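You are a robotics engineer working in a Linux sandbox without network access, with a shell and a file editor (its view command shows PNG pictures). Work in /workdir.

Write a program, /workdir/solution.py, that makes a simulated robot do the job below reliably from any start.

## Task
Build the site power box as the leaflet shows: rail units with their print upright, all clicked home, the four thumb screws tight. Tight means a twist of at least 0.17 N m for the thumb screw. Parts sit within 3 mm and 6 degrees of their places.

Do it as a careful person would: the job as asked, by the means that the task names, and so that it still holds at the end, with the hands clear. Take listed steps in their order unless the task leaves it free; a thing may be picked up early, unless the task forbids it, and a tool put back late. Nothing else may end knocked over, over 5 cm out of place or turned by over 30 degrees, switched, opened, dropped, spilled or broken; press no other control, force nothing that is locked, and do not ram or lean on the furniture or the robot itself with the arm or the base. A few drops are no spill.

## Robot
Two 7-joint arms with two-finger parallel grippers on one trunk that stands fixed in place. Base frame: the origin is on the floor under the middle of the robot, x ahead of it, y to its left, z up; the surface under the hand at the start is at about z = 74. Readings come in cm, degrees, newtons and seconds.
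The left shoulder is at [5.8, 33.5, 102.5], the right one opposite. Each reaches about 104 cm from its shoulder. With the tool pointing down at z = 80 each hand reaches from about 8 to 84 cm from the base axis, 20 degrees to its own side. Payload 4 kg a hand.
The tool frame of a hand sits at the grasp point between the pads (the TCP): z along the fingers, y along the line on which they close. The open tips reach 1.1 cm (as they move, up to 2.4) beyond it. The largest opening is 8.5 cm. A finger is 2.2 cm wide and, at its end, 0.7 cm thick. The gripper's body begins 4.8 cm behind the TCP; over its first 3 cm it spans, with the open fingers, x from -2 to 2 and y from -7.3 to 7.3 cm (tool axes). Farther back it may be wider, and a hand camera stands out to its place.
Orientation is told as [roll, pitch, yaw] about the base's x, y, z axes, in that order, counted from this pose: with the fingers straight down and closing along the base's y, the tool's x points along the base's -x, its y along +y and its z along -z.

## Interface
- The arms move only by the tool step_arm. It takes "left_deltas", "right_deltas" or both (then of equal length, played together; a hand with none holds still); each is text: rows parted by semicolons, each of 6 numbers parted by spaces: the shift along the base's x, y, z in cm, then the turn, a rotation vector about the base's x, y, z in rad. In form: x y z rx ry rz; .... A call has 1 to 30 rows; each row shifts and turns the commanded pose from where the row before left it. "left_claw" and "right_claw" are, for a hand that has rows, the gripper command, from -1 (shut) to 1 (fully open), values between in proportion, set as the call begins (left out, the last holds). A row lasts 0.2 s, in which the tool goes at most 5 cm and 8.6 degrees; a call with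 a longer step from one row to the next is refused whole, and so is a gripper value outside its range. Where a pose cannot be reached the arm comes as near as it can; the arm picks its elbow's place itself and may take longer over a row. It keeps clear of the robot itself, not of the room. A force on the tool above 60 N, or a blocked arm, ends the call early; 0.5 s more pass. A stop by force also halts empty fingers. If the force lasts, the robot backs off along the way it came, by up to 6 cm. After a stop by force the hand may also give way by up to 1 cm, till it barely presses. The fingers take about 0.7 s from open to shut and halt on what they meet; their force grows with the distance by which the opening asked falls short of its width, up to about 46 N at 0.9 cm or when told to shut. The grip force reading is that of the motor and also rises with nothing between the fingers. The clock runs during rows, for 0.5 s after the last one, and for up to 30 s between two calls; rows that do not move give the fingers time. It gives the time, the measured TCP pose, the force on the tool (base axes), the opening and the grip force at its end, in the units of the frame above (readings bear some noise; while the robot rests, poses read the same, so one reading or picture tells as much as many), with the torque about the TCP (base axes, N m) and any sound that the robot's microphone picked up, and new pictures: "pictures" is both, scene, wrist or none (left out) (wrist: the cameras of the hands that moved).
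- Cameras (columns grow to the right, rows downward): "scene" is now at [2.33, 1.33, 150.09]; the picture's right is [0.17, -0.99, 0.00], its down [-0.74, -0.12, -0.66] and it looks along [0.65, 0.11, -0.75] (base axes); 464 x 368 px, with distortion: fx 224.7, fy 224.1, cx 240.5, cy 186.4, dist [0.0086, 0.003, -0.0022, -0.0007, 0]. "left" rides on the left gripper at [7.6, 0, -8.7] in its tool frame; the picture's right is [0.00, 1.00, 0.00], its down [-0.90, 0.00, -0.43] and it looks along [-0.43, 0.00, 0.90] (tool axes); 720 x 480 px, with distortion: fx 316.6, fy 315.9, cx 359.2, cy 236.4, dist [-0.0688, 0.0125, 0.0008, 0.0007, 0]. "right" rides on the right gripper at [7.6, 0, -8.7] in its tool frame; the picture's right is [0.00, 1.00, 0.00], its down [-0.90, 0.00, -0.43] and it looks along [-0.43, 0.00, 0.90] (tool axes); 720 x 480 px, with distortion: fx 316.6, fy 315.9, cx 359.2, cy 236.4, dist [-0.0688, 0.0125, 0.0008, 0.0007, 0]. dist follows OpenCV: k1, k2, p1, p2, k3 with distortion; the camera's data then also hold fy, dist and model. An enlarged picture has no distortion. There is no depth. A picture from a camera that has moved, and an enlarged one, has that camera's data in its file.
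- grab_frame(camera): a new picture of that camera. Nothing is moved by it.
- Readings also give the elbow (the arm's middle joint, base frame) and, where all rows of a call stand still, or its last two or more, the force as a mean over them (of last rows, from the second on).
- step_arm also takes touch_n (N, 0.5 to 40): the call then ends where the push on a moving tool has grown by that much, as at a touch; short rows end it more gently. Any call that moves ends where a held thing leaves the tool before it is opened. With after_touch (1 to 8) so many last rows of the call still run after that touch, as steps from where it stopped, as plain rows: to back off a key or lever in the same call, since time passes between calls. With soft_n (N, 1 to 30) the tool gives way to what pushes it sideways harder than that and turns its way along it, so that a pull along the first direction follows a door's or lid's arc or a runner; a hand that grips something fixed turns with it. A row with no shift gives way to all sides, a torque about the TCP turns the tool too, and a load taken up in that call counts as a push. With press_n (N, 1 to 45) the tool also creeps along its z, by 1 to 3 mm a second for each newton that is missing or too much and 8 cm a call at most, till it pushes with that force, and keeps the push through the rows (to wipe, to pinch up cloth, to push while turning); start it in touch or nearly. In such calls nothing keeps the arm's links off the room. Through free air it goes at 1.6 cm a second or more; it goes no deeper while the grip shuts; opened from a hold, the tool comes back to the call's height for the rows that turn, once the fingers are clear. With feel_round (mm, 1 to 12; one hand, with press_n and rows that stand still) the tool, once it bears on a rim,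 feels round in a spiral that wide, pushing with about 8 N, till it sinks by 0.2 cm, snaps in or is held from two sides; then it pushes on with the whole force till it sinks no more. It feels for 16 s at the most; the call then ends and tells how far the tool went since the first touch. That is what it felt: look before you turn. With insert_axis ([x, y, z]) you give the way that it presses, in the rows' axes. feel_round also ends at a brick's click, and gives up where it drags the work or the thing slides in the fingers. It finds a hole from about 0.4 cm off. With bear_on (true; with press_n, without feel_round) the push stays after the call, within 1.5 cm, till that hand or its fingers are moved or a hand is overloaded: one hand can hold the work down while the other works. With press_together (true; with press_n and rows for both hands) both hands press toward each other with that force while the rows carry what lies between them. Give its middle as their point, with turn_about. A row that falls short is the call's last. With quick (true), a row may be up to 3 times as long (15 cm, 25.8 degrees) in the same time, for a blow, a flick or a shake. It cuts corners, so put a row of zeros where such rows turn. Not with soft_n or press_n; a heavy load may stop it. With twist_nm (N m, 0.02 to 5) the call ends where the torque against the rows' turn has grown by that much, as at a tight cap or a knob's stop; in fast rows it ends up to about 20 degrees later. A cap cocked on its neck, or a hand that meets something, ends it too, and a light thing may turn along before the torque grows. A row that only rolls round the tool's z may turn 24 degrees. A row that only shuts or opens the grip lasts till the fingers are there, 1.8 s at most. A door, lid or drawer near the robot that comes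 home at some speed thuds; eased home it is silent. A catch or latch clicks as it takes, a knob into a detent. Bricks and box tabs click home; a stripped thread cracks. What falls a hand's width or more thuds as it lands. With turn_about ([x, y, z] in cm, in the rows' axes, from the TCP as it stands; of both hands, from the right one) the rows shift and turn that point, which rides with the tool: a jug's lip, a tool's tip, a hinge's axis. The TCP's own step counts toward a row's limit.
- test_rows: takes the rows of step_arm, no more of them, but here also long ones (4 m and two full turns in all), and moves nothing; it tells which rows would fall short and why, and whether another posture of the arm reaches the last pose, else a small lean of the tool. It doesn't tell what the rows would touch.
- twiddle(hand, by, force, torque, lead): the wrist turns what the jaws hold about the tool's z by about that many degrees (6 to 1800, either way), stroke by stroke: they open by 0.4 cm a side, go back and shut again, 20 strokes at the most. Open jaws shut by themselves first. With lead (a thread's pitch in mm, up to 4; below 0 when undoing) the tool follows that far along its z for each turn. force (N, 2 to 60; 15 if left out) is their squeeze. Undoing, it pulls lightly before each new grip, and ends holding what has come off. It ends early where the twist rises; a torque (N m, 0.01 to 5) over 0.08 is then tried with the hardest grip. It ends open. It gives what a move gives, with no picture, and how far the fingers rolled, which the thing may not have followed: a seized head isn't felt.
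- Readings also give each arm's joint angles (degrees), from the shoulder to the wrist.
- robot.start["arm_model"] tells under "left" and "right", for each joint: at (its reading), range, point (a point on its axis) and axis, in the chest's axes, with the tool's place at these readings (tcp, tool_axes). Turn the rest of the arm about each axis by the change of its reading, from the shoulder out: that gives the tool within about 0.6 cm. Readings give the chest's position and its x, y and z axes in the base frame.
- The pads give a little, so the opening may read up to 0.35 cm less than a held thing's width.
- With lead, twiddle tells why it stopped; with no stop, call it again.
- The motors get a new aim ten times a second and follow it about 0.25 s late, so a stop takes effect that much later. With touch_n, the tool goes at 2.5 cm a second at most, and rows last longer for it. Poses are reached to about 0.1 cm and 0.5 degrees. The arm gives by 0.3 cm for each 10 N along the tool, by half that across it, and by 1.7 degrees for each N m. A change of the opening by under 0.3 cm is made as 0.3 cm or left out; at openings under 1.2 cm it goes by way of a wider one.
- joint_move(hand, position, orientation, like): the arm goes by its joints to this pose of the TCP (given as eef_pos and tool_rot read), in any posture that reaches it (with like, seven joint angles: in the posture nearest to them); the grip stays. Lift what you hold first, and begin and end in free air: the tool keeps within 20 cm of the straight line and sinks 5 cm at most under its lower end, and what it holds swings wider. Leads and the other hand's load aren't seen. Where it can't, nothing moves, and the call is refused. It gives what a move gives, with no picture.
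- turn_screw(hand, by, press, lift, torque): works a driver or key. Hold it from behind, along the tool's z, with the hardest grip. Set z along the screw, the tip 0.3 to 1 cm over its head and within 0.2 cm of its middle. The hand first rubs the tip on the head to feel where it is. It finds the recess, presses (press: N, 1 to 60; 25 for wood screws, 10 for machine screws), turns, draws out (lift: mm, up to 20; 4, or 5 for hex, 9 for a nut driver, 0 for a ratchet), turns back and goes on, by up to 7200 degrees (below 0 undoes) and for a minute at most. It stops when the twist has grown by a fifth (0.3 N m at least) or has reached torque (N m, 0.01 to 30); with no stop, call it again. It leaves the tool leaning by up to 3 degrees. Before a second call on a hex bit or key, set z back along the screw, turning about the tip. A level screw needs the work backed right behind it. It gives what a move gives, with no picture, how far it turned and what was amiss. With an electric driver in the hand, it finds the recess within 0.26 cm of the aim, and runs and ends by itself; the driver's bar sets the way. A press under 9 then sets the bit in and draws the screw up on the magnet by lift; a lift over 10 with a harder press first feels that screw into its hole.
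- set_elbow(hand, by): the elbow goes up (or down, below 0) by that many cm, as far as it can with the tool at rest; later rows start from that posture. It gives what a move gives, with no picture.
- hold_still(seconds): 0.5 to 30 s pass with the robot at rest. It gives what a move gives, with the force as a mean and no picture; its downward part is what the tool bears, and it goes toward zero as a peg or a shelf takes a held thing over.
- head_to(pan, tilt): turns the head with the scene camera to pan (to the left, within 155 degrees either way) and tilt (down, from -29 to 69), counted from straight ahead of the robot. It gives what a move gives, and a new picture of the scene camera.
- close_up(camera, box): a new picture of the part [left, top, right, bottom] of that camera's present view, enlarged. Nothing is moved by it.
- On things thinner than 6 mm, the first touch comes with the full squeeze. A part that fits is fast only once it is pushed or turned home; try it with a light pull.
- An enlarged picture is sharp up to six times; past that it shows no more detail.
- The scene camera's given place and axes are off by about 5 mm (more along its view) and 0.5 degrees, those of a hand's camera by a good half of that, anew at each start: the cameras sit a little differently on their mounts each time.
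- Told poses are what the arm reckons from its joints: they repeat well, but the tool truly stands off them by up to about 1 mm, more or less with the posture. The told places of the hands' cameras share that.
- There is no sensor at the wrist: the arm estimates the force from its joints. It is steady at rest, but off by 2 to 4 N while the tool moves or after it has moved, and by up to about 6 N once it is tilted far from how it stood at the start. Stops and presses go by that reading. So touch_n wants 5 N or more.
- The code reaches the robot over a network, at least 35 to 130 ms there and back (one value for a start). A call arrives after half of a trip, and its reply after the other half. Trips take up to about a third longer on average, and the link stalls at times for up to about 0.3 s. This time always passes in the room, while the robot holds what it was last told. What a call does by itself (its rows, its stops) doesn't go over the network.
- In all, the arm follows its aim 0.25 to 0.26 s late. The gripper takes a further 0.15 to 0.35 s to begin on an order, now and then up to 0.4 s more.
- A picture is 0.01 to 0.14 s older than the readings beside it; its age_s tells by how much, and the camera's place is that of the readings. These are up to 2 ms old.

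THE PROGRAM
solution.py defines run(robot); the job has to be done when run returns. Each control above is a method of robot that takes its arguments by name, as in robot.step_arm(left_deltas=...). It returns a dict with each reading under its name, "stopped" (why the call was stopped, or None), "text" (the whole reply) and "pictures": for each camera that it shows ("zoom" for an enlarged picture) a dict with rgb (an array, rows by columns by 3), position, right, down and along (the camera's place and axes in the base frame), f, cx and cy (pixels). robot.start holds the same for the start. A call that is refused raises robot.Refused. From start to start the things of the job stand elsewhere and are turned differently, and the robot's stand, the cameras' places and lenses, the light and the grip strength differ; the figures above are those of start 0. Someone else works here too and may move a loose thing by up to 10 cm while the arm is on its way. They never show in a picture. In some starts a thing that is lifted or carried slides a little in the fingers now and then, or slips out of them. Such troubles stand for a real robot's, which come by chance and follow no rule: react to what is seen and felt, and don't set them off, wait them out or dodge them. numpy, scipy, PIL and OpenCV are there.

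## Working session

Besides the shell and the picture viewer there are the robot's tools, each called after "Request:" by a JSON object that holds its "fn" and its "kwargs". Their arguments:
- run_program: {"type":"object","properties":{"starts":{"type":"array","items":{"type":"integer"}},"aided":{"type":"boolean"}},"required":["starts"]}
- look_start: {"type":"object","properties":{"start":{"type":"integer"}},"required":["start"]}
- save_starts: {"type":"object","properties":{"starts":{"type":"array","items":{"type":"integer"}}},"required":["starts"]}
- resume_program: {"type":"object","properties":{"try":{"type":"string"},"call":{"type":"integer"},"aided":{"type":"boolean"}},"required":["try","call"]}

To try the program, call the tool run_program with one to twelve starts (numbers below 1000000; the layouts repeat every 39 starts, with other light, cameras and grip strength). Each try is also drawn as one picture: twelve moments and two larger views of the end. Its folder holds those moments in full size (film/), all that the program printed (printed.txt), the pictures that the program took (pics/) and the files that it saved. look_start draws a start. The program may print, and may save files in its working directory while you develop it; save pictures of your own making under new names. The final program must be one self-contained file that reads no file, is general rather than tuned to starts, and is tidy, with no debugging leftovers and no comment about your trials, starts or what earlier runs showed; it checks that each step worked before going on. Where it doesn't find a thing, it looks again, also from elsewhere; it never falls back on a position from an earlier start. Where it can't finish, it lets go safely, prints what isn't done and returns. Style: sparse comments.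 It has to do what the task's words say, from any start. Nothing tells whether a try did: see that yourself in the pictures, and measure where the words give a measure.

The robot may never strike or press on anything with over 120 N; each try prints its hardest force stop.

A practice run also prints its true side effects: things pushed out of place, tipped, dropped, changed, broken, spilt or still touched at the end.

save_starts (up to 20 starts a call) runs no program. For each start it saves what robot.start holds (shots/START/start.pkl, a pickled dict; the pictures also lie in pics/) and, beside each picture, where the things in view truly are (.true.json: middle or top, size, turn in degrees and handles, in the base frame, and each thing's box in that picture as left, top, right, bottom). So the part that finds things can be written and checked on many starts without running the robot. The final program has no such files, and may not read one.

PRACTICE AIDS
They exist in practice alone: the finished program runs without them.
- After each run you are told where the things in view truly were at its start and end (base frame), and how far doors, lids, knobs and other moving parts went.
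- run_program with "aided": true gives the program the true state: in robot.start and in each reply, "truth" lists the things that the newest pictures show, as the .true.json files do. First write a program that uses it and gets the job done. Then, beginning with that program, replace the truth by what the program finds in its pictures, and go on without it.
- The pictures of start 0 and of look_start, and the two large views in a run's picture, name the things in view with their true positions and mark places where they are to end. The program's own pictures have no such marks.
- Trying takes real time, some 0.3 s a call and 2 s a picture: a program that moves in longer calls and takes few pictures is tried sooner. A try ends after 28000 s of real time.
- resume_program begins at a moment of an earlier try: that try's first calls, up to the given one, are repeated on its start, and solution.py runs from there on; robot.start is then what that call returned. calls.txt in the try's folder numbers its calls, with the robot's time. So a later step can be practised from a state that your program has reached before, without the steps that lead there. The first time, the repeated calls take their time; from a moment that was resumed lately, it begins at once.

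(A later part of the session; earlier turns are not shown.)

```bash
cd /workdir; cat src/20_sight.py
```

```text
# ---------------------------------------------------------------- seeing

def camera_pose(shot):
    u, _, v = np.linalg.svd(np.c_[shot["right"], shot["down"], shot["along"]])
    return pose(shot["position"], u @ v)


class Camera:
    """What has been learned about a hand's camera: its error on the mount and its colour balance."""

    def __init__(self):
        self.correction, self.gain = np.eye(4), np.ones(3, np.float32)

    def balance(self, pictures):
        pixels = np.vstack([p.rgb[::4, ::4].reshape(-1, 3) for p in pictures]) + 1.0
        hue = np.log(pixels[:, 1:] / pixels[:, :1])
        chosen = (hue[:, 0] > 0.12) & (hue[:, 0] < 0.7) & (np.abs(hue[:, 0] - hue[:, 1] - 0.08) < 0.25) & (pixels[:, 1] > 60)
        for _ in range(3):
            chosen = (np.linalg.norm(hue - np.median(hue[chosen], 0), axis=1) < 0.12) & (pixels[:, 1] > 60)
        self.gain = (TABLE_TINT / np.median(pixels[chosen], 0)).astype(np.float32)


class Picture:
    def __init__(self, shot, camera, tool, gap, shadow=0.25):
        self.rgb, self.camera, self.told, self.shadow = np.asarray(shot["rgb"]), camera, camera_pose(shot), shadow
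        self.focal, self.middle = shot["f"], np.array([shot["cx"], shot["cy"]])
        self.size = np.array(self.rgb.shape[1::-1])
        self.fingers = (finger_shape(round(gap, 1)), tool)

    @cached_property
    def colours(self):
        """Balanced opponent colours; a channel that is overexposed is at least as bright as the others."""
        balanced, clipped = self.rgb * self.camera.gain, np.clip((np.float32(self.rgb) - 232) / 16, 0, 1)
        balanced += clipped * (balanced.max(-1, keepdims=True) - balanced)
        return opponent(np.where(self.rgb.min(-1, keepdims=True) > 245, np.float32(255), balanced))

    @property
    def pose(self):
        return self.told @ self.camera.correction

    @property
    def eye(self):
        return self.pose[:3, 3]

    def project(self, points):
        local = (points - self.eye) @ self.pose[:3, :3]
        return local[..., :2] / np.maximum(local[..., 2:], 1.0) * self.focal + self.middle

    def shows(self, points, margin=6):
        pixels = self.project(points)
        return np.all((pixels > margin) & (pixels < self.size - margin), -1) & ((points - self.eye) @ self.pose[:3, 2] > 4)

    def rays(self, pixels):
        return np.c_[(pixels - self.middle) / self.focal, np.ones(len(pixels))] @ self.pose[:3, :3].T

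    def on_level(self, pixels, z):
        rays = self.rays(pixels)
        return self.eye + rays * ((z - self.eye[2]) / np.minimum(rays[:, 2:], -0.05))

    def sample(self, pixels):
        pixels = np.float32(pixels)
        return cv2.remap(self.colours, pixels[..., 0], pixels[..., 1], cv2.INTER_LINEAR, borderMode=cv2.BORDER_REPLICATE)

    def suits(self, colour, material, normal, ray):
        """How well colours suit surfaces, allowing for the hand's shadow; glancing or downward faces may mirror anything."""
        mirroring = np.clip(np.maximum(0.45 - np.abs(np.sum(normal * unit(ray), -1)), -0.2 - normal[..., 2]) / 0.2, 0, 1) * (material > 0)
        plain = np.maximum(likeness(colour, material, normal[..., 2] > 0.75), self.shadow * likeness(colour, material, False))
        if np.any(material == GLASS):
            plain = np.maximum(plain, veiled(colour) * (material == GLASS))
        return np.maximum(plain, 0.3 * mirroring)

    def paint(self, image, shape, at, scale, offset=0.0, values=None):
        """Draws a shape into a scaled image, low solids first."""
        solids = [apply(at, points) for points in shape.solids]
        for k in np.argsort([points[:, 2].max() for points in solids]):
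            corners = cv2.convexHull(np.int32((((self.project(solids[k]) + 0.5) * scale - 0.5) - offset) * 8))
            cv2.fillConvexPoly(image, corners, int(shape.material[k] + 1 if values is None else values[k]), shift=3)


class Edges:
    """Points on the edges of a thing as a picture should show them, each with the nearby edges that it does show."""

    def __init__(self, thing, others, picture, reach):
        self.picture, eye, own = picture, picture.eye, thing.parts
        spacing = max(4 * np.linalg.norm(thing.centre - eye) / picture.focal, thing.kind.shape.radius / 45)
        found = [(at, *shape.outline(apply(inv(at), eye), spacing)) for shape, at in own]
        points = np.vstack([apply(at, p) for at, p, _ in found])
        along = np.vstack([d @ at[:3, :3].T for at, _, d in found])
        shown = picture.shows(points)
        points, along = points[shown], along[shown]
        across = unit(np.cross(along, points - eye))
        far = np.linalg.norm(points - eye, axis=1)
        aside = across * (1.5 * far / picture.focal)[:, None]
        sides = cast(own + others + [picture.fingers], eye, np.vstack([points - aside, points + aside]))
        depth, material, normal, owner = [v.reshape(2, len(points), *v.shape[1:]) for v in sides]
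        mine = (owner >= 0) & (owner < len(own))
        crease = mine.all(0) & (material[0] == material[1])
        keep = (mine.any(0) & (depth.max(0) > 1 - 0.15 / far) & (mine | (depth > 1 - 0.15 / far)).all(0)
                & np.where(crease, np.sum(normal[0] * normal[1], 1) < 0.6, material[0] != material[1]))
        keep &= ~(crease & (material[0] == BLACK))
        self.points, self.crease, self.count = points[keep], crease[keep], int(keep.sum())
        self.pixel = np.median(far) / picture.focal if self.count else 1.0
        if self.count:
            self.match(along[keep], across[keep], material[:, keep], normal[:, keep], mine[:, keep], reach)

    def match(self, along, across, material, facing, mine, reach):
        picture, pixels = self.picture, self.picture.project(self.points)
        tangent = unit(picture.project(self.points + 0.01 * along) - pixels)
        normal = tangent[:, ::-1] * (1, -1)
        normal *= np.sign(np.sum(normal * (picture.project(self.points + 0.01 * across) - pixels), 1))[:, None]
        self.slope = np.stack([np.sum((picture.project(self.points + 0.001 * e) - pixels) * normal, 1) for e in np.eye(3)], 1) * 1000
        half = int(np.clip(reach / self.pixel, 3, 70)) + 5
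        steps = np.arange(-half, half + 1)
        line = pixels[:, None] + steps[:, None] * normal[:, None]
        profile = np.mean([picture.sample(line + k * tangent[:, None]) for k in (-2.4, -1.2, 0, 1.2, 2.4)], 0)
        rise = np.linalg.norm(gaussian_filter1d(profile, 1.1, axis=1, order=1) * (1, 0.55, 1.3), axis=-1)
        colours, rays = gaussian_filter1d(profile, 0.8, axis=1), (self.points - picture.eye)[:, None]
        suits = [picture.suits(colours, m[:, None], n[:, None], rays) for m, n in zip(material, facing)]
        sides = []
        for k, shift in ((0, 1), (1, -1)):
            expected, opposite = [np.maximum(np.roll(suits[j], 2 * shift, 1), np.roll(suits[j], 4 * shift, 1)) for j in (k, 1 - k)]
            sides.append(np.where(mine[k][:, None], 0.1 + 0.9 * expected, np.maximum(expected, 0.6 - 0.5 * opposite)))
        weight = np.sqrt(sides[0] * sides[1]) ** 1.5 * np.clip((rise - 0.7) / (rise + 2), 0, 1)
        weight[(rise <= np.roll(rise, 1, 1)) | (rise < np.roll(rise, -1, 1)) | (np.abs(steps) > half - 4)] = 0
        best = np.argsort(-weight, axis=1)[:, :5]
        before, peak, after = [np.take_along_axis(np.roll(rise, k, 1), best, 1) for k in (1, 0, -1)]
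        self.offsets = steps[best] + np.clip(0.5 * (before - after) / np.minimum(before - 2 * peak + after, -1e-6), -0.5, 0.5)
        self.weights = np.take_along_axis(weight, best, 1) * np.where(self.crease, 0.3, 1)[:, None]

    def jacobian(self, frame):
        return np.c_[self.slope @ frame[:3, :3], np.cross(self.points - frame[:3, 3], self.slope) @ frame[:3, :3]]

    def pull(self, shift, blur):
        """For each point: where the picture wants it, and how firmly."""
        blur = max(blur / self.pixel, 0.7)
        shares = self.weights * np.exp(-((self.offsets - shift[:, None]) / blur) ** 2 / 2)
        total = shares.sum(1)
        firmness = total / (total + 0.15) / blur ** 2 / max(2.0, self.count / 60)
        return np.sum(shares * self.offsets, 1) / (total + 1e-9), firmness

    def support(self, slack=0.06):
        """The share of the outline that the picture bears out, and the number of points tried."""
        if not self.count or self.crease.all():
            return 0.0, 0
        near = self.weights * np.exp(-(self.offsets / max(slack / self.pixel, 1.3)) ** 2 / 2)
        return float(np.mean(np.minimum(near.max(1)[~self.crease] / 0.3, 1))), int(np.sum(~self.crease))


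ON_TABLE = np.r_[2, 2, 0.004, np.radians([0.03, 0.03, 15])]
ANYHOW = np.r_[0.8, 0.8, 0.8, np.radians([12, 12, 12])]
NUDGED = ON_TABLE * (0.25, 0.25, 1, 1, 1, 0.4)
IN_HAND = np.r_[0.12, 0.05, 0.1, np.radians([0.4, 0.8, 0.4])]
SLID = IN_HAND * (2, 1, 4, 1, 7, 1)
SLIDES = [pose((0, 0, out), turn("y", degrees)) for out in (0, 0.8) for degrees in (0, -12, 12, -25, 25, -40, 40)]
ROUGH, FINE = (0.6, 0.3, 0.14, 0.06, 0.03), (0.25, 0.1, 0.04, 0.02)


def fit(thing, pictures, others, spread=ON_TABLE, frame=None, blurs=ROUGH):
    """Moves a thing to where the pictures show its edges, as far as the spread about the frame allows."""
    start, state = thing.pose, np.zeros(6)
    frame = pose(thing.centre) if frame is None else frame
    for blur in blurs:
        views = [e for e in (Edges(thing, others, p, 2.5 * blur) for p in pictures) if e.count]
        jacobians, step = [e.jacobian(frame @ pose(state[:3])) for e in views], np.zeros(6)
        for sharpening in (1, 1, 0.8, 0.8, 0.6, 0.6):
            stiffness, force = np.diag(spread ** -2.0), -state / spread ** 2
            for e, j in zip(views, jacobians):
                wanted, firmness = e.pull(j @ step, blur * sharpening)
                stiffness, force = stiffness + j.T @ (j * firmness[:, None]), force + j.T @ (firmness * wanted)
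            step = np.linalg.solve(stiffness, force)
        state += step
        thing.pose = frame @ twist(state) @ inv(frame) @ start


def support(thing, pictures, others, slack=0.06):
    shares, counts = np.array([Edges(thing, others, p, 3 * slack).support(slack) for p in pictures]).T
    return shares @ counts / max(counts.sum(), 1), int(counts.sum())


def covering(thing, picture, count, border=0.0):
    """About count pixels over a thing's box in a picture, and the area that each stands for."""
    corners = picture.project(apply(thing.pose, thing.kind.shape.corners))
    low, high = corners.min(0) - border * np.ptp(corners, axis=0), corners.max(0) + border * np.ptp(corners, axis=0)
    step = np.sqrt(np.prod(high - low) / count)
    return grid(*[np.arange(a, b, step) for a, b in zip(low, high)]), (step * np.linalg.norm(thing.centre - picture.eye) / picture.focal) ** 2


def compare(thing, others, picture, pixels):
    """At each pixel: the material expected, how well the colour suits it, and whether the thing itself should show."""
    rays = picture.rays(pixels)
    _, material, normal, owner = cast(thing.parts + others + [picture.fingers], picture.eye, picture.eye + 20 * rays)
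    inside = np.all((pixels > 3) & (pixels < picture.size - 4), -1)
    suits = picture.suits(picture.sample(pixels[None])[0], material, normal, rays)
    return material, suits * inside, inside & (owner >= 0) & (owner < len(thing.parts))


def exposure(thing, picture, others):
    """The share of a thing that a picture should show."""
    if not picture.shows(apply(thing.pose, thing.kind.shape.corners), -100).any():
        return 0.0
    pixels, _ = covering(thing, picture, 300)
    whole = cast(thing.parts, picture.eye, picture.eye + 20 * picture.rays(pixels))[3] >= 0
    return compare(thing, others, picture, pixels)[2].sum() / max(whole.sum(), 1)


def judge(thing, pictures, others, slack=0.1):
    """How well outline and colours in the pictures bear out a thing's pose, from 0 to 1."""
    found = [compare(thing, others, p, covering(thing, p, 400)[0]) for p in pictures]
    suits = np.concatenate([np.minimum(suits[shown] / 0.4, 1) for _, suits, shown in found])
    return support(thing, pictures, others, slack)[0] * np.sqrt(suits.sum() / max(len(suits), 1))


def refit(thing, pictures, others, near, far, frame=None, changes=(np.eye(4),)):
    """Fits within the near spread; if that is doubtful and a wider fit from a changed pose is clearly better, takes that."""
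    def explained(candidate):
        return sum(np.minimum(compare(candidate, others, p, around)[1], 0.4).mean() for p, around in zip(pictures, pixels)) / 0.4

    start, frame = thing.pose, pose(thing.centre) if frame is None else frame
    fit(thing, pictures, others, near, frame, FINE)
    merit = judge(thing, pictures, others)
    if merit < 0.82:
        pixels = [covering(thing, p, 1500, 0.2)[0] for p in pictures]
        best = merit + 3 * explained(thing) + 0.15
        for change in changes:
            trial = thing.copy(frame @ change @ inv(frame) @ start)
            fit(trial, pictures, others, far, frame)
            found = judge(trial, pictures, others)
            if found > max(merit, 0.5) and (score := found + 3 * explained(trial)) > best:
                thing.pose, best, merit = trial.pose, score, found
    return merit


def orient(thing, pictures, others):
    """Turns a thing to the one of its lookalike poses whose lever, dot or holes show; tells whether one clearly does."""
    if thing.kind.unmarked:
        return True
    twins = [thing.copy(thing.pose @ by) for by in thing.kind.alike]
    scores = np.zeros(len(twins))
    for picture in pictures:
        pixels, area = covering(thing, picture, 6000)
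        materials, suits, _ = map(np.array, zip(*[compare(twin, others, picture, pixels) for twin in twins]))
        marks = np.isin(materials, thing.kind.marks).any(0) & (materials != materials[0]).any(0)
        scores += np.minimum(suits[:, marks] / 0.4, 1).sum(1) * area
    clear = bool(scores.max() - np.sort(scores)[-2] > 0.15)
    if clear:
        thing.pose = twins[scores.argmax()].pose
    return clear


def calibrate(pictures, things, others):
    """Finds the cameras' errors on their mounts from several views of things on the table."""
    cameras = list(dict.fromkeys(p.camera for p in pictures))
    mount_error, arm_error = np.r_[[0.35] * 3, [0.006] * 3], np.r_[[0.04] * 3, [0.0006] * 3]
    unknowns = cameras + pictures + things
    spread = np.concatenate([mount_error] * len(cameras) + [arm_error] * len(pictures) + [ON_TABLE] * len(things))
    starts = [c.correction for c in cameras] + [p.told for p in pictures] + [t.pose for t in things]
    frames, state = {t: pose(t.centre) for t in things}, np.zeros(len(spread))
    for blur in (0.7, 0.45, 0.25, 0.12, 0.06, 0.03):
        views, step = [], np.zeros(len(spread))
        for picture, thing in itertools.product(pictures, things):
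            if picture.shows(thing.centre, -100):
                e = Edges(thing, others + [part for t in things if t is not thing for part in t.parts], picture, 2.5 * blur)
                if e.count:
                    columns = np.concatenate([6 * unknowns.index(u) + np.arange(6) for u in (picture.camera, picture, thing)])
                    views.append((e, columns, np.c_[-np.tile(e.jacobian(picture.pose), 2), e.jacobian(frames[thing])]))
        for sharpening in (1, 1, 0.8, 0.6):
            stiffness, force = np.diag(spread ** -2.0), -state / spread ** 2
            for e, columns, j in views:
                wanted, firmness = e.pull(j @ step[columns], blur * sharpening)
                stiffness[np.ix_(columns, columns)] += j.T @ (j * firmness[:, None])
                force[columns] += j.T @ (firmness * wanted)
            step = np.linalg.solve(stiffness, force)
        state += step
        for unknown, start, six in zip(unknowns, starts, state.reshape(-1, 6)):
            if unknown in cameras:
                unknown.correction = start @ twist(six)
            elif unknown in pictures:
                unknown.told = start @ twist(six)
            else:
                unknown.pose = unknown.kind.settled(frames[unknown] @ twist(six) @ inv(frames[unknown]) @ start)


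class Search:
    """Matches a kind's outline and colours against the parts of a picture that nothing known explains."""

    def __init__(self, kind, picture, known, table):
        self.kind, self.picture, shape = kind, picture, kind.shape
        self.cell = max(0.16, shape.radius / 32)
        self.scale = min(1.0, (picture.eye[2] - TABLE_Z) / picture.focal / self.cell)
        colours = cv2.resize(picture.colours, None, fx=self.scale, fy=self.scale, interpolation=cv2.INTER_AREA)
        taken = np.zeros(colours.shape[:2], np.uint8)
        for other, at in known + [picture.fingers]:
            if picture.shows(apply(at, other.corners), -300).any():
                layer = np.zeros_like(taken)
                picture.paint(layer, other, at, self.scale)
                taken |= layer
        pixels = grid(np.arange(taken.shape[0]), np.arange(taken.shape[1]))[:, ::-1]
        self.places, ground = [picture.on_level((pixels + 0.5) / self.scale - 0.5, TABLE_Z + z).reshape(*taken.shape, 3)
                               for z in (min(shape.centre[2], 2), 0)]
        self.free = free = (taken == 0) & np.all(np.abs(self.places[..., :2] - table) < TABLE_HALF + 3, -1)
        backdrop = np.any(np.abs(ground[..., :2] - table) > TABLE_HALF - 1.2, -1) * self.evenness(colours)
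        self.bare = bare = np.maximum(likeness(colours, 0, False), backdrop)
        self.materials = list(dict.fromkeys([kind.colour, *shape.material[~shape.hollow]]))
        suits = [np.maximum(likeness(colours, m), 0.6 * likeness(colours, m, False)) * (1 - backdrop) for m in self.materials]
        suits = [s ** 4 / (s ** 3 + bare ** 3 + 1e-9) for s in suits]
        self.gains = [np.float32((1.25 * s - 0.25 - 0.7 * bare * (1 - s)) * free) for s in suits]
        self.own = np.float32(suits[0] * free)

    def evenness(self, colours):
        """How much each pixel looks like its wider surroundings, as the floor beyond the table does."""
        offset = np.float32([0, 128, 128])
        usual = cv2.medianBlur(np.uint8(np.clip(colours + offset, 0, 255)), 2 * int(5 / self.cell) + 1) - offset
        return np.exp(-(np.linalg.norm(colours - usual, axis=-1) / (12 + 0.15 * usual[..., 0])) ** 4)

    def spots(self, count=4):
        """Likely middles, as (amount of the kind's colour, cell)."""
        size = max(self.kind.shape.radius * 0.35, 0.6) / self.cell
        amount = cv2.GaussianBlur(self.own, (0, 0), size, borderType=cv2.BORDER_CONSTANT)
        rows, columns = np.nonzero((amount >= cv2.dilate(amount, np.ones((int(size) * 2 + 1,) * 2))) & (amount > 0.04))
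        return sorted(((amount[r, c], (r, c)) for r, c in zip(rows, columns)), reverse=True)[:count]

    def best(self, cell):
        """The best pose near a cell for each way of lying, as (score, pose); the roundish gland gets several."""
        picture, shape, results = self.picture, self.kind.shape, []
        room = int(shape.radius * 0.75 / self.cell) + 3
        ring = np.ones((2 * int(0.6 / self.cell + 1) + 1,) * 2, np.uint8)
        for rest in self.kind.usual_rests:
            turns = spaced(0, 360, min(15, 50 / shape.radius + 1))[:-1]
            level = apply(rest, shape.centre)[2]
            middle = picture.on_level((np.array([cell[::-1]]) + 0.5) / self.scale - 0.5, level)[0]
            poses = pose(middle * (1, 1, 0), turn("z", turns)) @ rest
            pixels = (picture.project(apply(poses, shape.corners)).reshape(-1, 2) + 0.5) * self.scale - 0.5
            low = np.maximum(pixels.min(0), -200).astype(int) - len(ring)
            width, height = np.minimum(pixels.max(0), np.add(self.own.shape[::-1], 200)).astype(int) + len(ring) - low
            shift = np.float32([[1, 0, room - low[0]], [0, 1, room - low[1]]])
            windows = [cv2.warpAffine(g, shift, (width + 2 * room, height + 2 * room)) for g in self.gains + [self.own]]
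            trials = []
            for at in poses:
                labels = np.zeros((height, width), np.uint8)
                picture.paint(labels, shape, at, self.scale, low)
                body = np.uint8(labels > 0)
                masks = [labels == m + 1 for m in self.materials] + [-0.7 * (cv2.dilate(body, ring) - body)]
                scores = sum(cv2.matchTemplate(w, np.float32(m), cv2.TM_CCORR) for w, m in zip(windows, masks))
                _, score, _, place = cv2.minMaxLoc(scores)
                there = picture.on_level(picture.project(middle)[None] + np.subtract(place, room) / self.scale, level)[0]
                trials.append((score * self.cell ** 2, pose(there - middle) @ at))
            sectors = turns % 180 // (45 if self.kind is GLAND else 180)
            results += [max(itertools.compress(trials, sectors == sector), key=lambda trial: trial[0]) for sector in np.unique(sectors)]
        return results


class Evidence:
    """For each pixel of some pictures: how much better a kind's materials explain it than the things known."""
    STEP = 4

    def __init__(self, kind, pictures, known, table):
        self.kind, self.pictures, self.maps = kind, pictures, []
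        for picture in pictures:
            size = picture.size // self.STEP
            colours = cv2.resize(picture.colours[:size[1] * self.STEP, :size[0] * self.STEP], tuple(size), interpolation=cv2.INTER_AREA)
            rays = picture.rays((grid(np.arange(size[1]), np.arange(size[0]))[:, ::-1] + 0.5) * self.STEP - 0.5)
            chunks = [cast(known + [picture.fingers], picture.eye, picture.eye + 20 * part) for part in np.array_split(rays, 8)]
            depth, material, normal, owner = [np.concatenate(v).reshape(*size[::-1], *v[0].shape[1:]) for v in zip(*chunks)]
            rays = rays.reshape(normal.shape)
            beyond = (owner < 0) & np.any(np.abs((picture.eye + 20 * depth[..., None] * rays)[..., :2] - table) > TABLE_HALF - 0.4, -1)
            brightest = np.full(len(MATERIALS), 255.0)
            for m in np.unique(material[material != BLACK]):
                brightest[m] = 1.1 * np.percentile(colours[material == m, 0], 75)
            usual = 0
            for shift in ((0, 0), (0, 1), (0, -1), (1, 0), (-1, 0)):
                m, n = np.roll(material, shift, (0, 1)), np.roll(normal, shift, (0, 1))
                glare = np.maximum(colours[..., 0] / brightest[m] - 1, 0) / 0.12
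                usual = np.maximum(usual, picture.suits(colours, m, n, rays) * np.exp(-glare ** 2 / 2))
            glinting = cv2.dilate(np.uint8(material == GLASS), np.ones((3, 3))) * (colours[..., 0] > 210)
            usual = np.max([usual, glinting, beyond * likeness(colours, MATERIALS.index("steel"), False)], 0)
            gains = np.zeros((len(MATERIALS), *size[::-1]), np.float32)
            for m in set(kind.shape.material) - {-1}:
                own = np.maximum(likeness(colours, m), 0.6 * likeness(colours, m, False))
                own = np.maximum(own, veiled(colours) * (owner >= 0)) if m == GLASS else own
                gains[m] = np.log((own + 0.1) / (usual + 0.1))
            self.maps.append((gains, np.float32(20 * depth)))

    def lookup(self, picture, points, depth):
        """The cells of points in a picture, and whether nothing known hides them there."""
        local = apply(np.float32(inv(picture.pose)), points).astype(np.float32)
        cells = (local[..., :2] / np.maximum(local[..., 2:], 1) * picture.focal + picture.middle + 0.5) / self.STEP
        columns, rows = [np.clip(cells[..., k], 0, depth.shape[1 - k] - 1).astype(int) for k in (0, 1)]
        return rows, columns, (np.abs(cells[..., 0] - columns) < 1) & (np.abs(cells[..., 1] - rows) < 1) & (local[..., 2] < depth[rows, columns] + 0.6)

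    def scores(self, poses, count=250):
        points, material, normal = self.kind.shape.surface(count)
        placed, total = apply(poses, points), 0
        for picture, (gains, depth) in zip(self.pictures, self.maps):
            rows, columns, shown = self.lookup(picture, placed, depth)
            facing = unit(apply(inv(poses), picture.eye[None])[:, 0] - self.kind.shape.centre) @ normal.T
            total += np.mean(gains[material, rows, columns] * shown * np.maximum(facing, 0), 1)
        return total

    def spots(self, around, relief, count):
        """The places near a point at which most of the kind's colour goes unexplained, as (amount, place)."""
        amounts, shape = 0, self.kind.shape
        places = around + grid(spaced(-24, 24, 0.6), spaced(-24, 24, 0.6), [0])
        places[:, 2] = relief.under(places, 0) + min(shape.centre[2], 2)
        for picture, (gains, depth) in zip(self.pictures, self.maps):
            size = 0.4 * shape.radius * picture.focal / self.STEP / np.linalg.norm(places.mean(0) - picture.eye)
            rows, columns, shown = self.lookup(picture, places, depth)
            amounts += np.sqrt(cv2.GaussianBlur(np.maximum(gains[self.kind.colour], 0), (0, 0), size)[rows, columns] * shown)
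        amounts *= np.exp(-(np.linalg.norm((places - around)[:, :2], axis=1) / 32) ** 2)
        for _ in range(count):
            yield amounts.max() / len(self.pictures), (best := places[amounts.argmax()])
            amounts *= np.linalg.norm(places - best, axis=1) > 1.3 * shape.radius

    def poses(self, spot, relief):
        """Likely poses near a spot, as (score, pose): some with any turn, and one for each side that may be down."""
        sides = np.concatenate([turn("x", (0, 90, 180, 270)), turn("y", (90, 270))])
        found = self.breed(spot, relief, Rotation.random(3000, 0).as_matrix(), np.ones(3), 40, 4)
        return found + [best for side in sides for best in self.breed(spot, relief, turn("z", np.arange(0, 360, 0.7)) @ side, (0.2, 0.2, 1), 8, 1)]

    def breed(self, spot, relief, turns, freedom, width, count):
        """Improves poses that rest on the relief by random changes, keeping unlike ones."""
        shape, random = self.kind.shape, np.random.default_rng(0)
        middles = spot + 0.25 * shape.radius * random.normal(size=(len(turns), 3))
        points = apply(pose(middles - turns @ shape.centre, turns), shape.surface(250)[0])
        middles[:, 2] += np.percentile(relief.under(points, 0) - points[..., 2], 97, axis=1)
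        for spread in (0.3, 0.25, 0.2, 0.15, 0.1, 0.07, 0.05, 0):
            poses = pose(middles - turns @ shape.centre, turns)
            points = apply(poses, shape.surface(250)[0])
            sunk = relief.under(points, 0) - points[..., 2]
            scores = self.scores(poses) - 2 * np.clip(sunk - 0.3, 0, 1).mean(1) - 0.1 * np.maximum(-0.3 - sunk.max(1), 0)
            kept, open_ = [], np.ones(len(poses), bool)
            while len(kept) < (width if spread else count) and open_.any():
                kept.append(k := np.flatnonzero(open_)[scores[open_].argmax()])
                open_ &= (np.linalg.norm(middles - middles[k], axis=1) > (spread or 0.3) * shape.radius) | (angle(turns, turns[k]) > (100 * spread or 25))
            parents = np.r_[kept, np.repeat(kept, np.linspace(40, 10, len(kept)).astype(int))]
            steps = spread * random.normal(size=(2, len(parents), 3)) * (np.arange(len(parents)) >= len(kept))[:, None]
            turns, middles = spin(steps[0] * freedom) @ turns[parents], middles[parents] + 0.4 * shape.radius * steps[1]
        return list(zip(scores[kept], poses[kept]))
```

```bash
cd /workdir; cat src/30_scene.py src/35_room.py
```

```text
# ---------------------------------------------------------------- the table and what is on it

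LARGE = [[CASE], [COVER], [STRIP]]
SMALL = [OUTLETS + RAIL_UNITS, [BUSBAR, GLAND], [WINDOW], [SCREW]]
SURE, CONVINCING, BELIED = 0.72, 0.55, 0.4
UNSEEN = Shape([block("black", 3, 3, (0, 0.3))])


def table_middle(shot):
    """Finds the teal table top in the head camera's picture."""
    xs, ys = np.arange(0, 141.0), np.arange(-110, 111.0)
    points = apply(inv(camera_pose(shot)), grid(xs, ys, [TABLE_Z]))
    lens = np.array([[shot["f"], 0, shot["cx"]], [0, shot["fy"], shot["cy"]], [0, 0, 1.0]])
    pixels = cv2.projectPoints(points, np.zeros(3), np.zeros(3), lens, np.array(shot["dist"], float))[0]
    light = np.log(cv2.remap(np.asarray(shot["rgb"]), np.float32(pixels.reshape(len(xs), len(ys), 2)), None, cv2.INTER_LINEAR) + 5.0)
    hue = light[..., 1:] - light[..., :1]
    sample = hue[35:95, 60:170].reshape(-1, 2)
    sample = sample[(sample[:, 0] > 0.12) & (sample[:, 0] > sample[:, 1] - 0.15)]
    teal = np.exp(-(np.linalg.norm(hue - np.median(sample[sample[:, 1] > np.median(sample[:, 1])], 0), axis=-1) / 0.15) ** 4)
    cover = cv2.boxFilter(teal, -1, tuple(int(v) for v in 2 * TABLE_HALF[::-1]), borderType=cv2.BORDER_CONSTANT)
    i, j = np.unravel_index(cover.argmax(), cover.shape)
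    return np.array([xs[i], ys[j]]) - 0.5


class Scene:
    """What is believed about the things on the table."""

    def __init__(self, table):
        self.table, self.case, self.blocked = table, Thing(CASE), []
        self.things = [self.case, Thing(LEAFLET), Thing(STRIP)] + [Thing(kind) for kind, _ in STEPS]

    @property
    def known(self):
        return [t for t in self.things if t.pose is not None]

    @property
    def lost(self):
        return [t for t in self.things if t.pose is None]

    def parts(self, *but):
        return [part for t in self.known if t not in but for part in t.parts]

    def relief(self, *but):
        doubtful = [part for t in self.lost if t.former is not None for part in t.copy(t.former).parts]
        return Relief(self.table, self.parts(*but) + doubtful + self.blocked)

    def inward(self, thing):
        return np.min(TABLE_HALF - np.abs(thing.centre[:2] - self.table))

    def block(self, place):
        """Keeps away from a place at which something unseen was felt."""
        self.blocked.append((UNSEEN, pose(np.r_[place[:2, 3], TABLE_Z])))

    def align(self, pictures):
        """Corrects the table's middle by where the pictures show its edges."""
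        offsets = spaced(-6, 6, 0.2)
        for axis in (0, 1):
            rim = grid(*[(-half, half) if k == axis else spaced(6 - half, half - 6, 2) for k, half in enumerate(TABLE_HALF)], [0])
            along, scores = np.eye(3)[axis], 0
            points = np.r_[self.table, TABLE_Z] + rim + offsets[:, None, None] * along
            for picture in pictures:
                for reach in (-0.6, -0.2, 0.2, 0.6):
                    bare = likeness(picture.sample(picture.project(points + reach * np.sign(rim) * along)), 0)
                    scores -= np.sign(reach) * np.sum(bare * picture.shows(points, 15), 1)
            self.table[axis] += offsets[scores.argmax()]

    def find_leaflet(self, pictures):
        """The leaflet stands on the far half of the table and faces the robot."""
        places = np.r_[self.table, TABLE_Z] + grid(spaced(0, 25, 0.7), spaced(-40, 40, 1.0), [0])
        poses, evidence = pose(places, turn("z", -90)), Evidence(LEAFLET, pictures, self.parts(), self.table)
        leaflet = next(t for t in self.things if t.kind is LEAFLET)
        leaflet.pose = poses[np.concatenate([evidence.scores(part, 1500) for part in np.array_split(poses, 10)]).argmax()]
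        fit(leaflet, pictures, self.parts(leaflet), blurs=(1.0, *ROUGH))
        leaflet.merit = judge(leaflet, pictures, self.parts(leaflet))

    def guesses(self, kind, count, pictures, single):
        """Fitted poses of a kind among what the pictures leave unexplained, as (merit, thing)."""
        known, chosen, results = self.parts(), [], []
        seated, looks = self.case.seated * (kind is CASE), kind
        if seated:
            solids = kind.solids + [moved(solid, seat) for part, seat in seated for solid in part.solids]
            looks = Kind(kind.name, solids, colour="yellow" if COVER in dict(seated) else "floor")
        searches = [Search(looks, picture, known, self.table) for picture in pictures]
        spots = [(amount * (1 - 0.4 * np.abs(2 * np.divide(cell, s.own.shape) - 1).max() ** 4), k, cell)
                 for k, s in enumerate(searches) for amount, cell in s.spots(count + 3)]
        for _, k, cell in sorted(spots, reverse=True):
            place = searches[k].places[cell]
            if len(chosen) < 2 * count + 3 and sum(np.linalg.norm(place - other) < 0.7 * kind.shape.radius for other in chosen) < 2:
                chosen.append(place)
                for score, at in searches[k].best(cell):
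                    guess = Thing(kind, at)
                    guess.seated = seated
                    if score > 0 and self.inward(guess) > -2:
                        fit(guess, [pictures[k]], known)
                        shares = [exposure(guess, p, known) if p is pictures[k] or not single else 0 for p in pictures]
                        views = [p for p, share in zip(pictures, shares) if share > 0.3]
                        if views and self.inward(guess) > -1.2:
                            fit(guess, views, known, blurs=FINE)
                            likely = min(1, 0.4 + max(shares)) * (0.7 if guess.pose[2, 2] < -0.9 else 1)
                            if self.inward(guess) < 1:
                                likely *= 1.15 if guess.centre[0] < self.table[0] - 30 else 0.8
                            results.append((judge(guess, views, known) * likely, guess))
        return results

    def search(self, pictures, groups=(*LARGE, *SMALL), single=False, levels=(SURE, CONVINCING, CONVINCING)):
        """Looks for lost things on the table, large ones first, and takes the most convincing guesses first."""
        for group, least in itertools.product(groups, levels):
            wanted = [t.kind for t in self.lost if t.kind in group]
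            guesses = [g for kind in dict.fromkeys(wanted) for g in self.guesses(kind, wanted.count(kind), pictures, single)]
            for merit, guess in sorted(guesses, key=lambda g: -g[0]):
                thing = next((t for t in self.lost if t.kind is guess.kind), None)
                if thing and merit > least * guess.kind.plainness and not any(guess.overlaps(t) for t in self.known):
                    thing.astray, thing.trust, thing.merit = False, 1, merit
                    self.accept(thing, guess.pose, pictures)

    def trace(self, thing, pictures, around):
        """Where near a place the pictures hint at a lost thing."""
        known = self.parts()
        amount, spot = next(Evidence(thing.kind, pictures, known, self.table).spots(around, Relief(self.table, known), 1))
        return spot if amount > 0.7 and thing.kind.shape.radius < 10 else around

    def hunt(self, thing, pictures, around):
        """Looks near a place for a thing in any pose, also on top of others; a free pose that it has yields only to a clearly better one."""
        def tried(at, favour=0.0, spread=ANYHOW):
            guess = Thing(kind, at)
            fit(guess, pictures, known, spread, blurs=FINE if favour else ROUGH)
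            merit, hints, points = judge(guess, pictures, known), evidence.scores(guess.pose[None], 1000)[0], apply(guess.pose, skin)
            free = np.mean(relief.under(points, 0) - points[:, 2] > 0.5) < 0.03
            possible = (hints > 0.02 or free and merit > SURE) and points[:, 2].min() > TABLE_Z - 0.5
            return merit * possible, max(hints, 0), favour * free + 0.02 * guess.pose[2, 2], guess.pose

        def ranked(trials):
            most = max(0.1, *(hints for _, hints, _, _ in trials))
            return sorted(trials, key=lambda trial: -trial[0] - 0.5 * trial[1] / most - trial[2])

        kind, known, skin = thing.kind, self.parts(thing), thing.kind.shape.surface(250)[0]
        relief, evidence = Relief(self.table, known), Evidence(kind, pictures, known, self.table)
        spots = list(evidence.spots(around if thing.pose is None else thing.centre, relief, 3))
        found = [candidate for amount, spot in spots if amount >= 0.6 * spots[0][0] for candidate in evidence.poses(spot, relief)]
        starts = [at for _, at in sorted(found, key=lambda candidate: -candidate[0])[:14]]
        if self.case.pose is not None:
            starts += [raised(self.case.pose @ pose(place), 0.4) for wanted, place in STEPS[len(self.case.seated):][:1] if wanted is kind]
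        trials = ranked([tried(at) for at in starts])
        flips = [pose(skin.mean(0)) @ pose(rotation=turn(axis, 180)) @ pose(-skin.mean(0)) for axis in "xyz"]
        trials = ranked(trials + [tried(trial[3] @ flip) for trial in trials[:4] for flip in flips])
        for shakes in np.random.default_rng(0).normal(size=(4, 6, 6)) * ANYHOW:
            if 0.2 < trials[0][0] < 0.85 * kind.plainness:
                middle = trials[0][3] @ pose(skin.mean(0))
                trials = ranked(trials + [tried(middle @ twist(shake) @ pose(-skin.mean(0))) for shake in shakes])
        if thing.pose is not None:
            self.refit(thing, pictures, known)
            trials = ranked(trials + [tried(thing.pose, 0.12, NUDGED / 10)])
        thing.merit, thing.score, _, at = trials[0]
        if thing.merit > CONVINCING * kind.plainness:
            on_another = any(thing.copy(at).overlaps(other) for other in self.known if other is not thing)
            thing.astray, thing.oriented, thing.trust = on_another or not kind.at_rest(at), kind.unmarked, 1
            self.accept(thing, at, pictures)

    def recheck(self, pictures):
        """Takes back lost things that are still where they were; they are less readily doubted again."""
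        for thing in self.lost:
            trial, others = thing.copy(thing.former), self.parts()
            if thing.former is not None and (views := [p for p in pictures if exposure(trial, p, others) > 0.4]):
                thing.merit = self.refit(trial, views, others)
                if thing.merit > CONVINCING * thing.kind.plainness:
                    thing.trust += 1
                    self.accept(thing, trial.pose, views)

    def confirm(self, picture, focus, carried=()):
        """Refits the things near a point that the picture shows; those that it belies are lost."""
        for thing in self.known:
            if thing.kind is LEAFLET or np.linalg.norm(thing.centre - focus) > 13 + thing.kind.shape.radius:
                continue
            trial, others = thing.copy(thing.pose), self.parts(thing) + list(carried)
            share = exposure(thing, picture, others) * (2 if thing.kind.shape.radius > 10 else 1)
            if share > 0.35:
                thing.merit = self.refit(trial, [picture], others)
                if thing.merit * thing.trust < BELIED * thing.kind.plainness * min(1, share + 0.2):
                    self.lose(thing)
                elif share > 0.5 or thing is self.case:
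                    self.accept(thing, trial.pose, [picture], carried)
            elif share > 0.08 and thing is self.case:
                fit(trial, [picture], others, NUDGED * (0.3, 0.3, 1, 1, 1, 0.05), blurs=FINE)
                thing.put(trial.pose)

    @staticmethod
    def refit(thing, pictures, others):
        if thing.astray:
            return refit(thing, pictures, others, ANYHOW / 5, ANYHOW / 2)
        merit = refit(thing, pictures, others, NUDGED, NUDGED)
        if thing.kind is SCREW and abs(thing.pose[2, 2]) < 0.5:
            tipping = inv(SCREW.rests[1]) @ SCREW.rests[3]
            rival = thing.copy(thing.pose @ (tipping if thing.pose[2, 2] < 0.15 else inv(tipping)))
            if (better := refit(rival, pictures, others, NUDGED, NUDGED)) > merit + 0.1:
                thing.pose, merit = rival.pose, better
        return merit

    def accept(self, thing, at, pictures, carried=()):
        thing.put(at)
        thing.oriented |= orient(thing, [p for p in pictures if p.shows(thing.centre)], self.parts(thing) + list(carried))
        thing.put(thing.pose)

    def lose(self, thing, gone=False):
        """Gives up a thing's pose; unless it is known to be gone from there, that pose is checked again first."""
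        thing.last, thing.former, thing.pose = thing.centre, None if gone else thing.pose, None
        thing.oriented = thing.kind.unmarked

    def strangers(self, picture, carried=()):
        """Places on the table where the picture shows something unexplained."""
        search = Search(SCREW, picture, self.parts() + list(carried), self.table)
        inside = np.all(np.abs(search.places[..., :2] - self.table) < TABLE_HALF - 3, -1)
        odd = cv2.erode(np.uint8(search.free & inside & (search.bare < 0.02)), np.ones((6, 6)), borderValue=0)
        count, _, stats, middles = cv2.connectedComponentsWithStats(odd)
        return [search.places[int(row), int(column)] for (column, row), size in zip(middles[1:], stats[1:, 4]) if size > 25]


# ---------------------------------------------------------------- room to move, ways to hold

class Relief:
    """The height of the table and of all that stands on it, grown by several margins."""
    CELL = 0.125
    MARGINS = (0.125, 0.5, 1.25, 2.0)

    def __init__(self, table, parts):
        self.origin = table - TABLE_HALF
        heights = np.full((2 * TABLE_HALF / self.CELL).astype(int), TABLE_Z, np.float32)
        for shape, at in parts:
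            for index in np.flatnonzero(~shape.hollow):
                cells = (apply(at, shape.solids[index])[:, :2] - self.origin) / self.CELL
                low, high = np.clip([cells.min(0), cells.max(0) + 2], 0, heights.shape).astype(int)
                window = heights[low[0]:high[0], low[1]:high[1]]
                if window.size:
                    inside = cv2.fillConvexPoly(np.zeros(window.shape, np.uint8), cv2.convexHull(np.int32((cells - low)[:, ::-1] * 8)), 1, shift=3)
                    xs, ys = [self.origin[k] + self.CELL * np.arange(low[k], high[k]) for k in (0, 1)]
                    tops = [-(a * xs[:, None] + b * ys + d) / c for a, b, c, d in shape.planes[shape.owner == index] @ inv(at) if c > 0.3]
                    np.maximum(window, np.min(tops, 0) * inside, out=window)
        widths = [2 * round(margin / self.CELL) + 1 for margin in self.MARGINS]
        kernels = [cv2.getStructuringElement(cv2.MORPH_ELLIPSE if w < 30 else cv2.MORPH_RECT, (w, w)) for w in widths]
        self.levels = [cv2.dilate(heights, kernel) + margin for kernel, margin in zip(kernels, self.MARGINS)]

    def under(self, points, level):
        cells = np.clip(((points[..., :2] - self.origin) / self.CELL + 0.5).astype(int), 0, np.subtract(self.levels[0].shape, 1))
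        return self.levels[level][cells[..., 0], cells[..., 1]]

    def brink(self, poses):
        """By how much poses are too near the table's edge for a part that may fall and tumble there."""
        return np.maximum(20 - np.min(TABLE_HALF - np.abs(poses[..., :2, 3] - self.origin - TABLE_HALF), -1), 0)

    def lacking(self, poses, points, level):
        """How much higher each pose has to be for its points to be clear."""
        points = apply(poses, points)
        return (self.under(points, level) - points[..., 2]).max(-1)


@lru_cache(64)
def hand_points(shut, opening):
    tips, links, body = hand_boxes(shut, opening)
    tips = box_points(tips, 0.4)
    return tips[(tips[:, 2] > fingertip(shut) - 0.7) | (np.abs(tips[:, 0]) > 0.74)], box_points(links, 1.1), box_points(body, 2.5)


@lru_cache(64)
def bulk_points(kind):
    corners = kind.shape.corners
    return box_points([np.transpose([corners.min(0), corners.max(0)])], 2.0)


def has_room(tools, widths, openings, relief, give=0.0):
    """Whether the hand, opened for a grasp, is clear of the relief at each tool pose."""
    result = np.zeros(len(tools), bool)
    widths, openings = np.broadcast_to(widths, len(tools)), np.broadcast_to(openings, len(tools))
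    for width, opening in set(zip(widths, openings)):
        rest = np.flatnonzero((widths == width) & (openings == opening))
        for level, points in enumerate(hand_points(width, opening)):
            rest = rest[relief.lacking(tools[rest], points, level) < give]
        result[rest] = True
    return result


class Grasp(NamedTuple):
    """A tool pose in a part's frame, with the gaps shut and open; grasps of one family differ only in their place."""
    tool: np.ndarray
    width: float
    opening: float
    cost: float
    family: int


class Grasps(list):
    """The ways to hold a kind; the spare holds are for awkward cases."""

    def __init__(self, kind, spare):
        super().__init__()
        for width, half, (bottom, top), frame, (least, most), extra in [*kind.holds, *kind.spare * spare]:
            face = grid(spaced(-half, half, 0.15), [0], spaced(bottom, top, 0.15))
            tips, links, body = hand_boxes(width + 0.3, width + 0.3)
            edges = np.vstack([box_points(tips, 0.55) * (1.12, 1, 1), box_points(links, 1.0), box_points(body[1:3], 1.5)])
            reach = min(half + 0.8, 4)
            places = grid(spaced(-reach, reach, 0.15 if half < 3 else 0.8), [0], np.arange(top + 0.1, bottom - 1.2, -0.15))
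            leans = spaced(-most, most, 7.5 if spare else 15)
            for lean, flip in itertools.product(leans[np.abs(leans) >= least], (0, 180)):
                tools = backed(pose(places, turn("y", lean) @ turn("z", flip) @ DOWN), fingertip(width))
                local = apply(inv(tools), face) - (0, 0, fingertip(width))
                touching = (np.abs(local[..., 0]) < 1.1) & (local[..., 2] < 0) & (local[..., 2] > -3.5)
                area = touching.mean(1) * 2 * half * (top - bottom)
                middle = touching @ face / np.maximum(touching.sum(1), 1)[:, None]
                off_centre = np.abs(np.sum(touching * local[..., 0], 1)) / np.maximum(touching.sum(1), 1)
                deep = np.sum(touching * -local[..., 2], 1) / np.maximum(touching.sum(1), 1)
                full = min(2 * half, 2.2) * min(top - bottom, 2.0)
                cost = (0.8 * np.maximum(full / (area + 1e-3), 1) + (middle[:, 0] / max(half / 3, 1)) ** 2 + 2 * off_centre ** 2
                        + np.maximum(deep - 1.3, 0))
                tools, spots, deep, cost = frame @ tools[cost < 5], places[cost < 5], deep[cost < 5], cost[cost < 5] + extra
                points, family = apply(tools, edges), len(self)
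                inside = np.all((points > kind.shape.corners.min(0) - 0.2) & (points < kind.shape.corners.max(0) + 0.2), -1)
                if inside.any():
                    inside[inside] = kind.shape.clearance(points[inside]) < 0.12
                free = np.flatnonzero(~inside.any(1))
                free = free[np.argsort((cost + 0.02 * np.abs(deep - 0.5))[free])]
                for k in free[np.union1d(*[np.unique(spots[free, axis], return_index=True)[1] for axis in (0, 2)])]:
                    self += [Grasp(tools[k], width, min(width + room, WIDEST), cost[k] + tight, family) for room, tight in ((1.1, 0), (0.55, 1.5))]
        self.tools, self.widths, self.openings, self.costs, self.families = map(np.array, zip(*self))


grasps_of = lru_cache(None)(Grasps)


def tilt(tools):
    return np.degrees(np.arccos(np.clip(-tools[..., 2, 2], -1, 1)))
```

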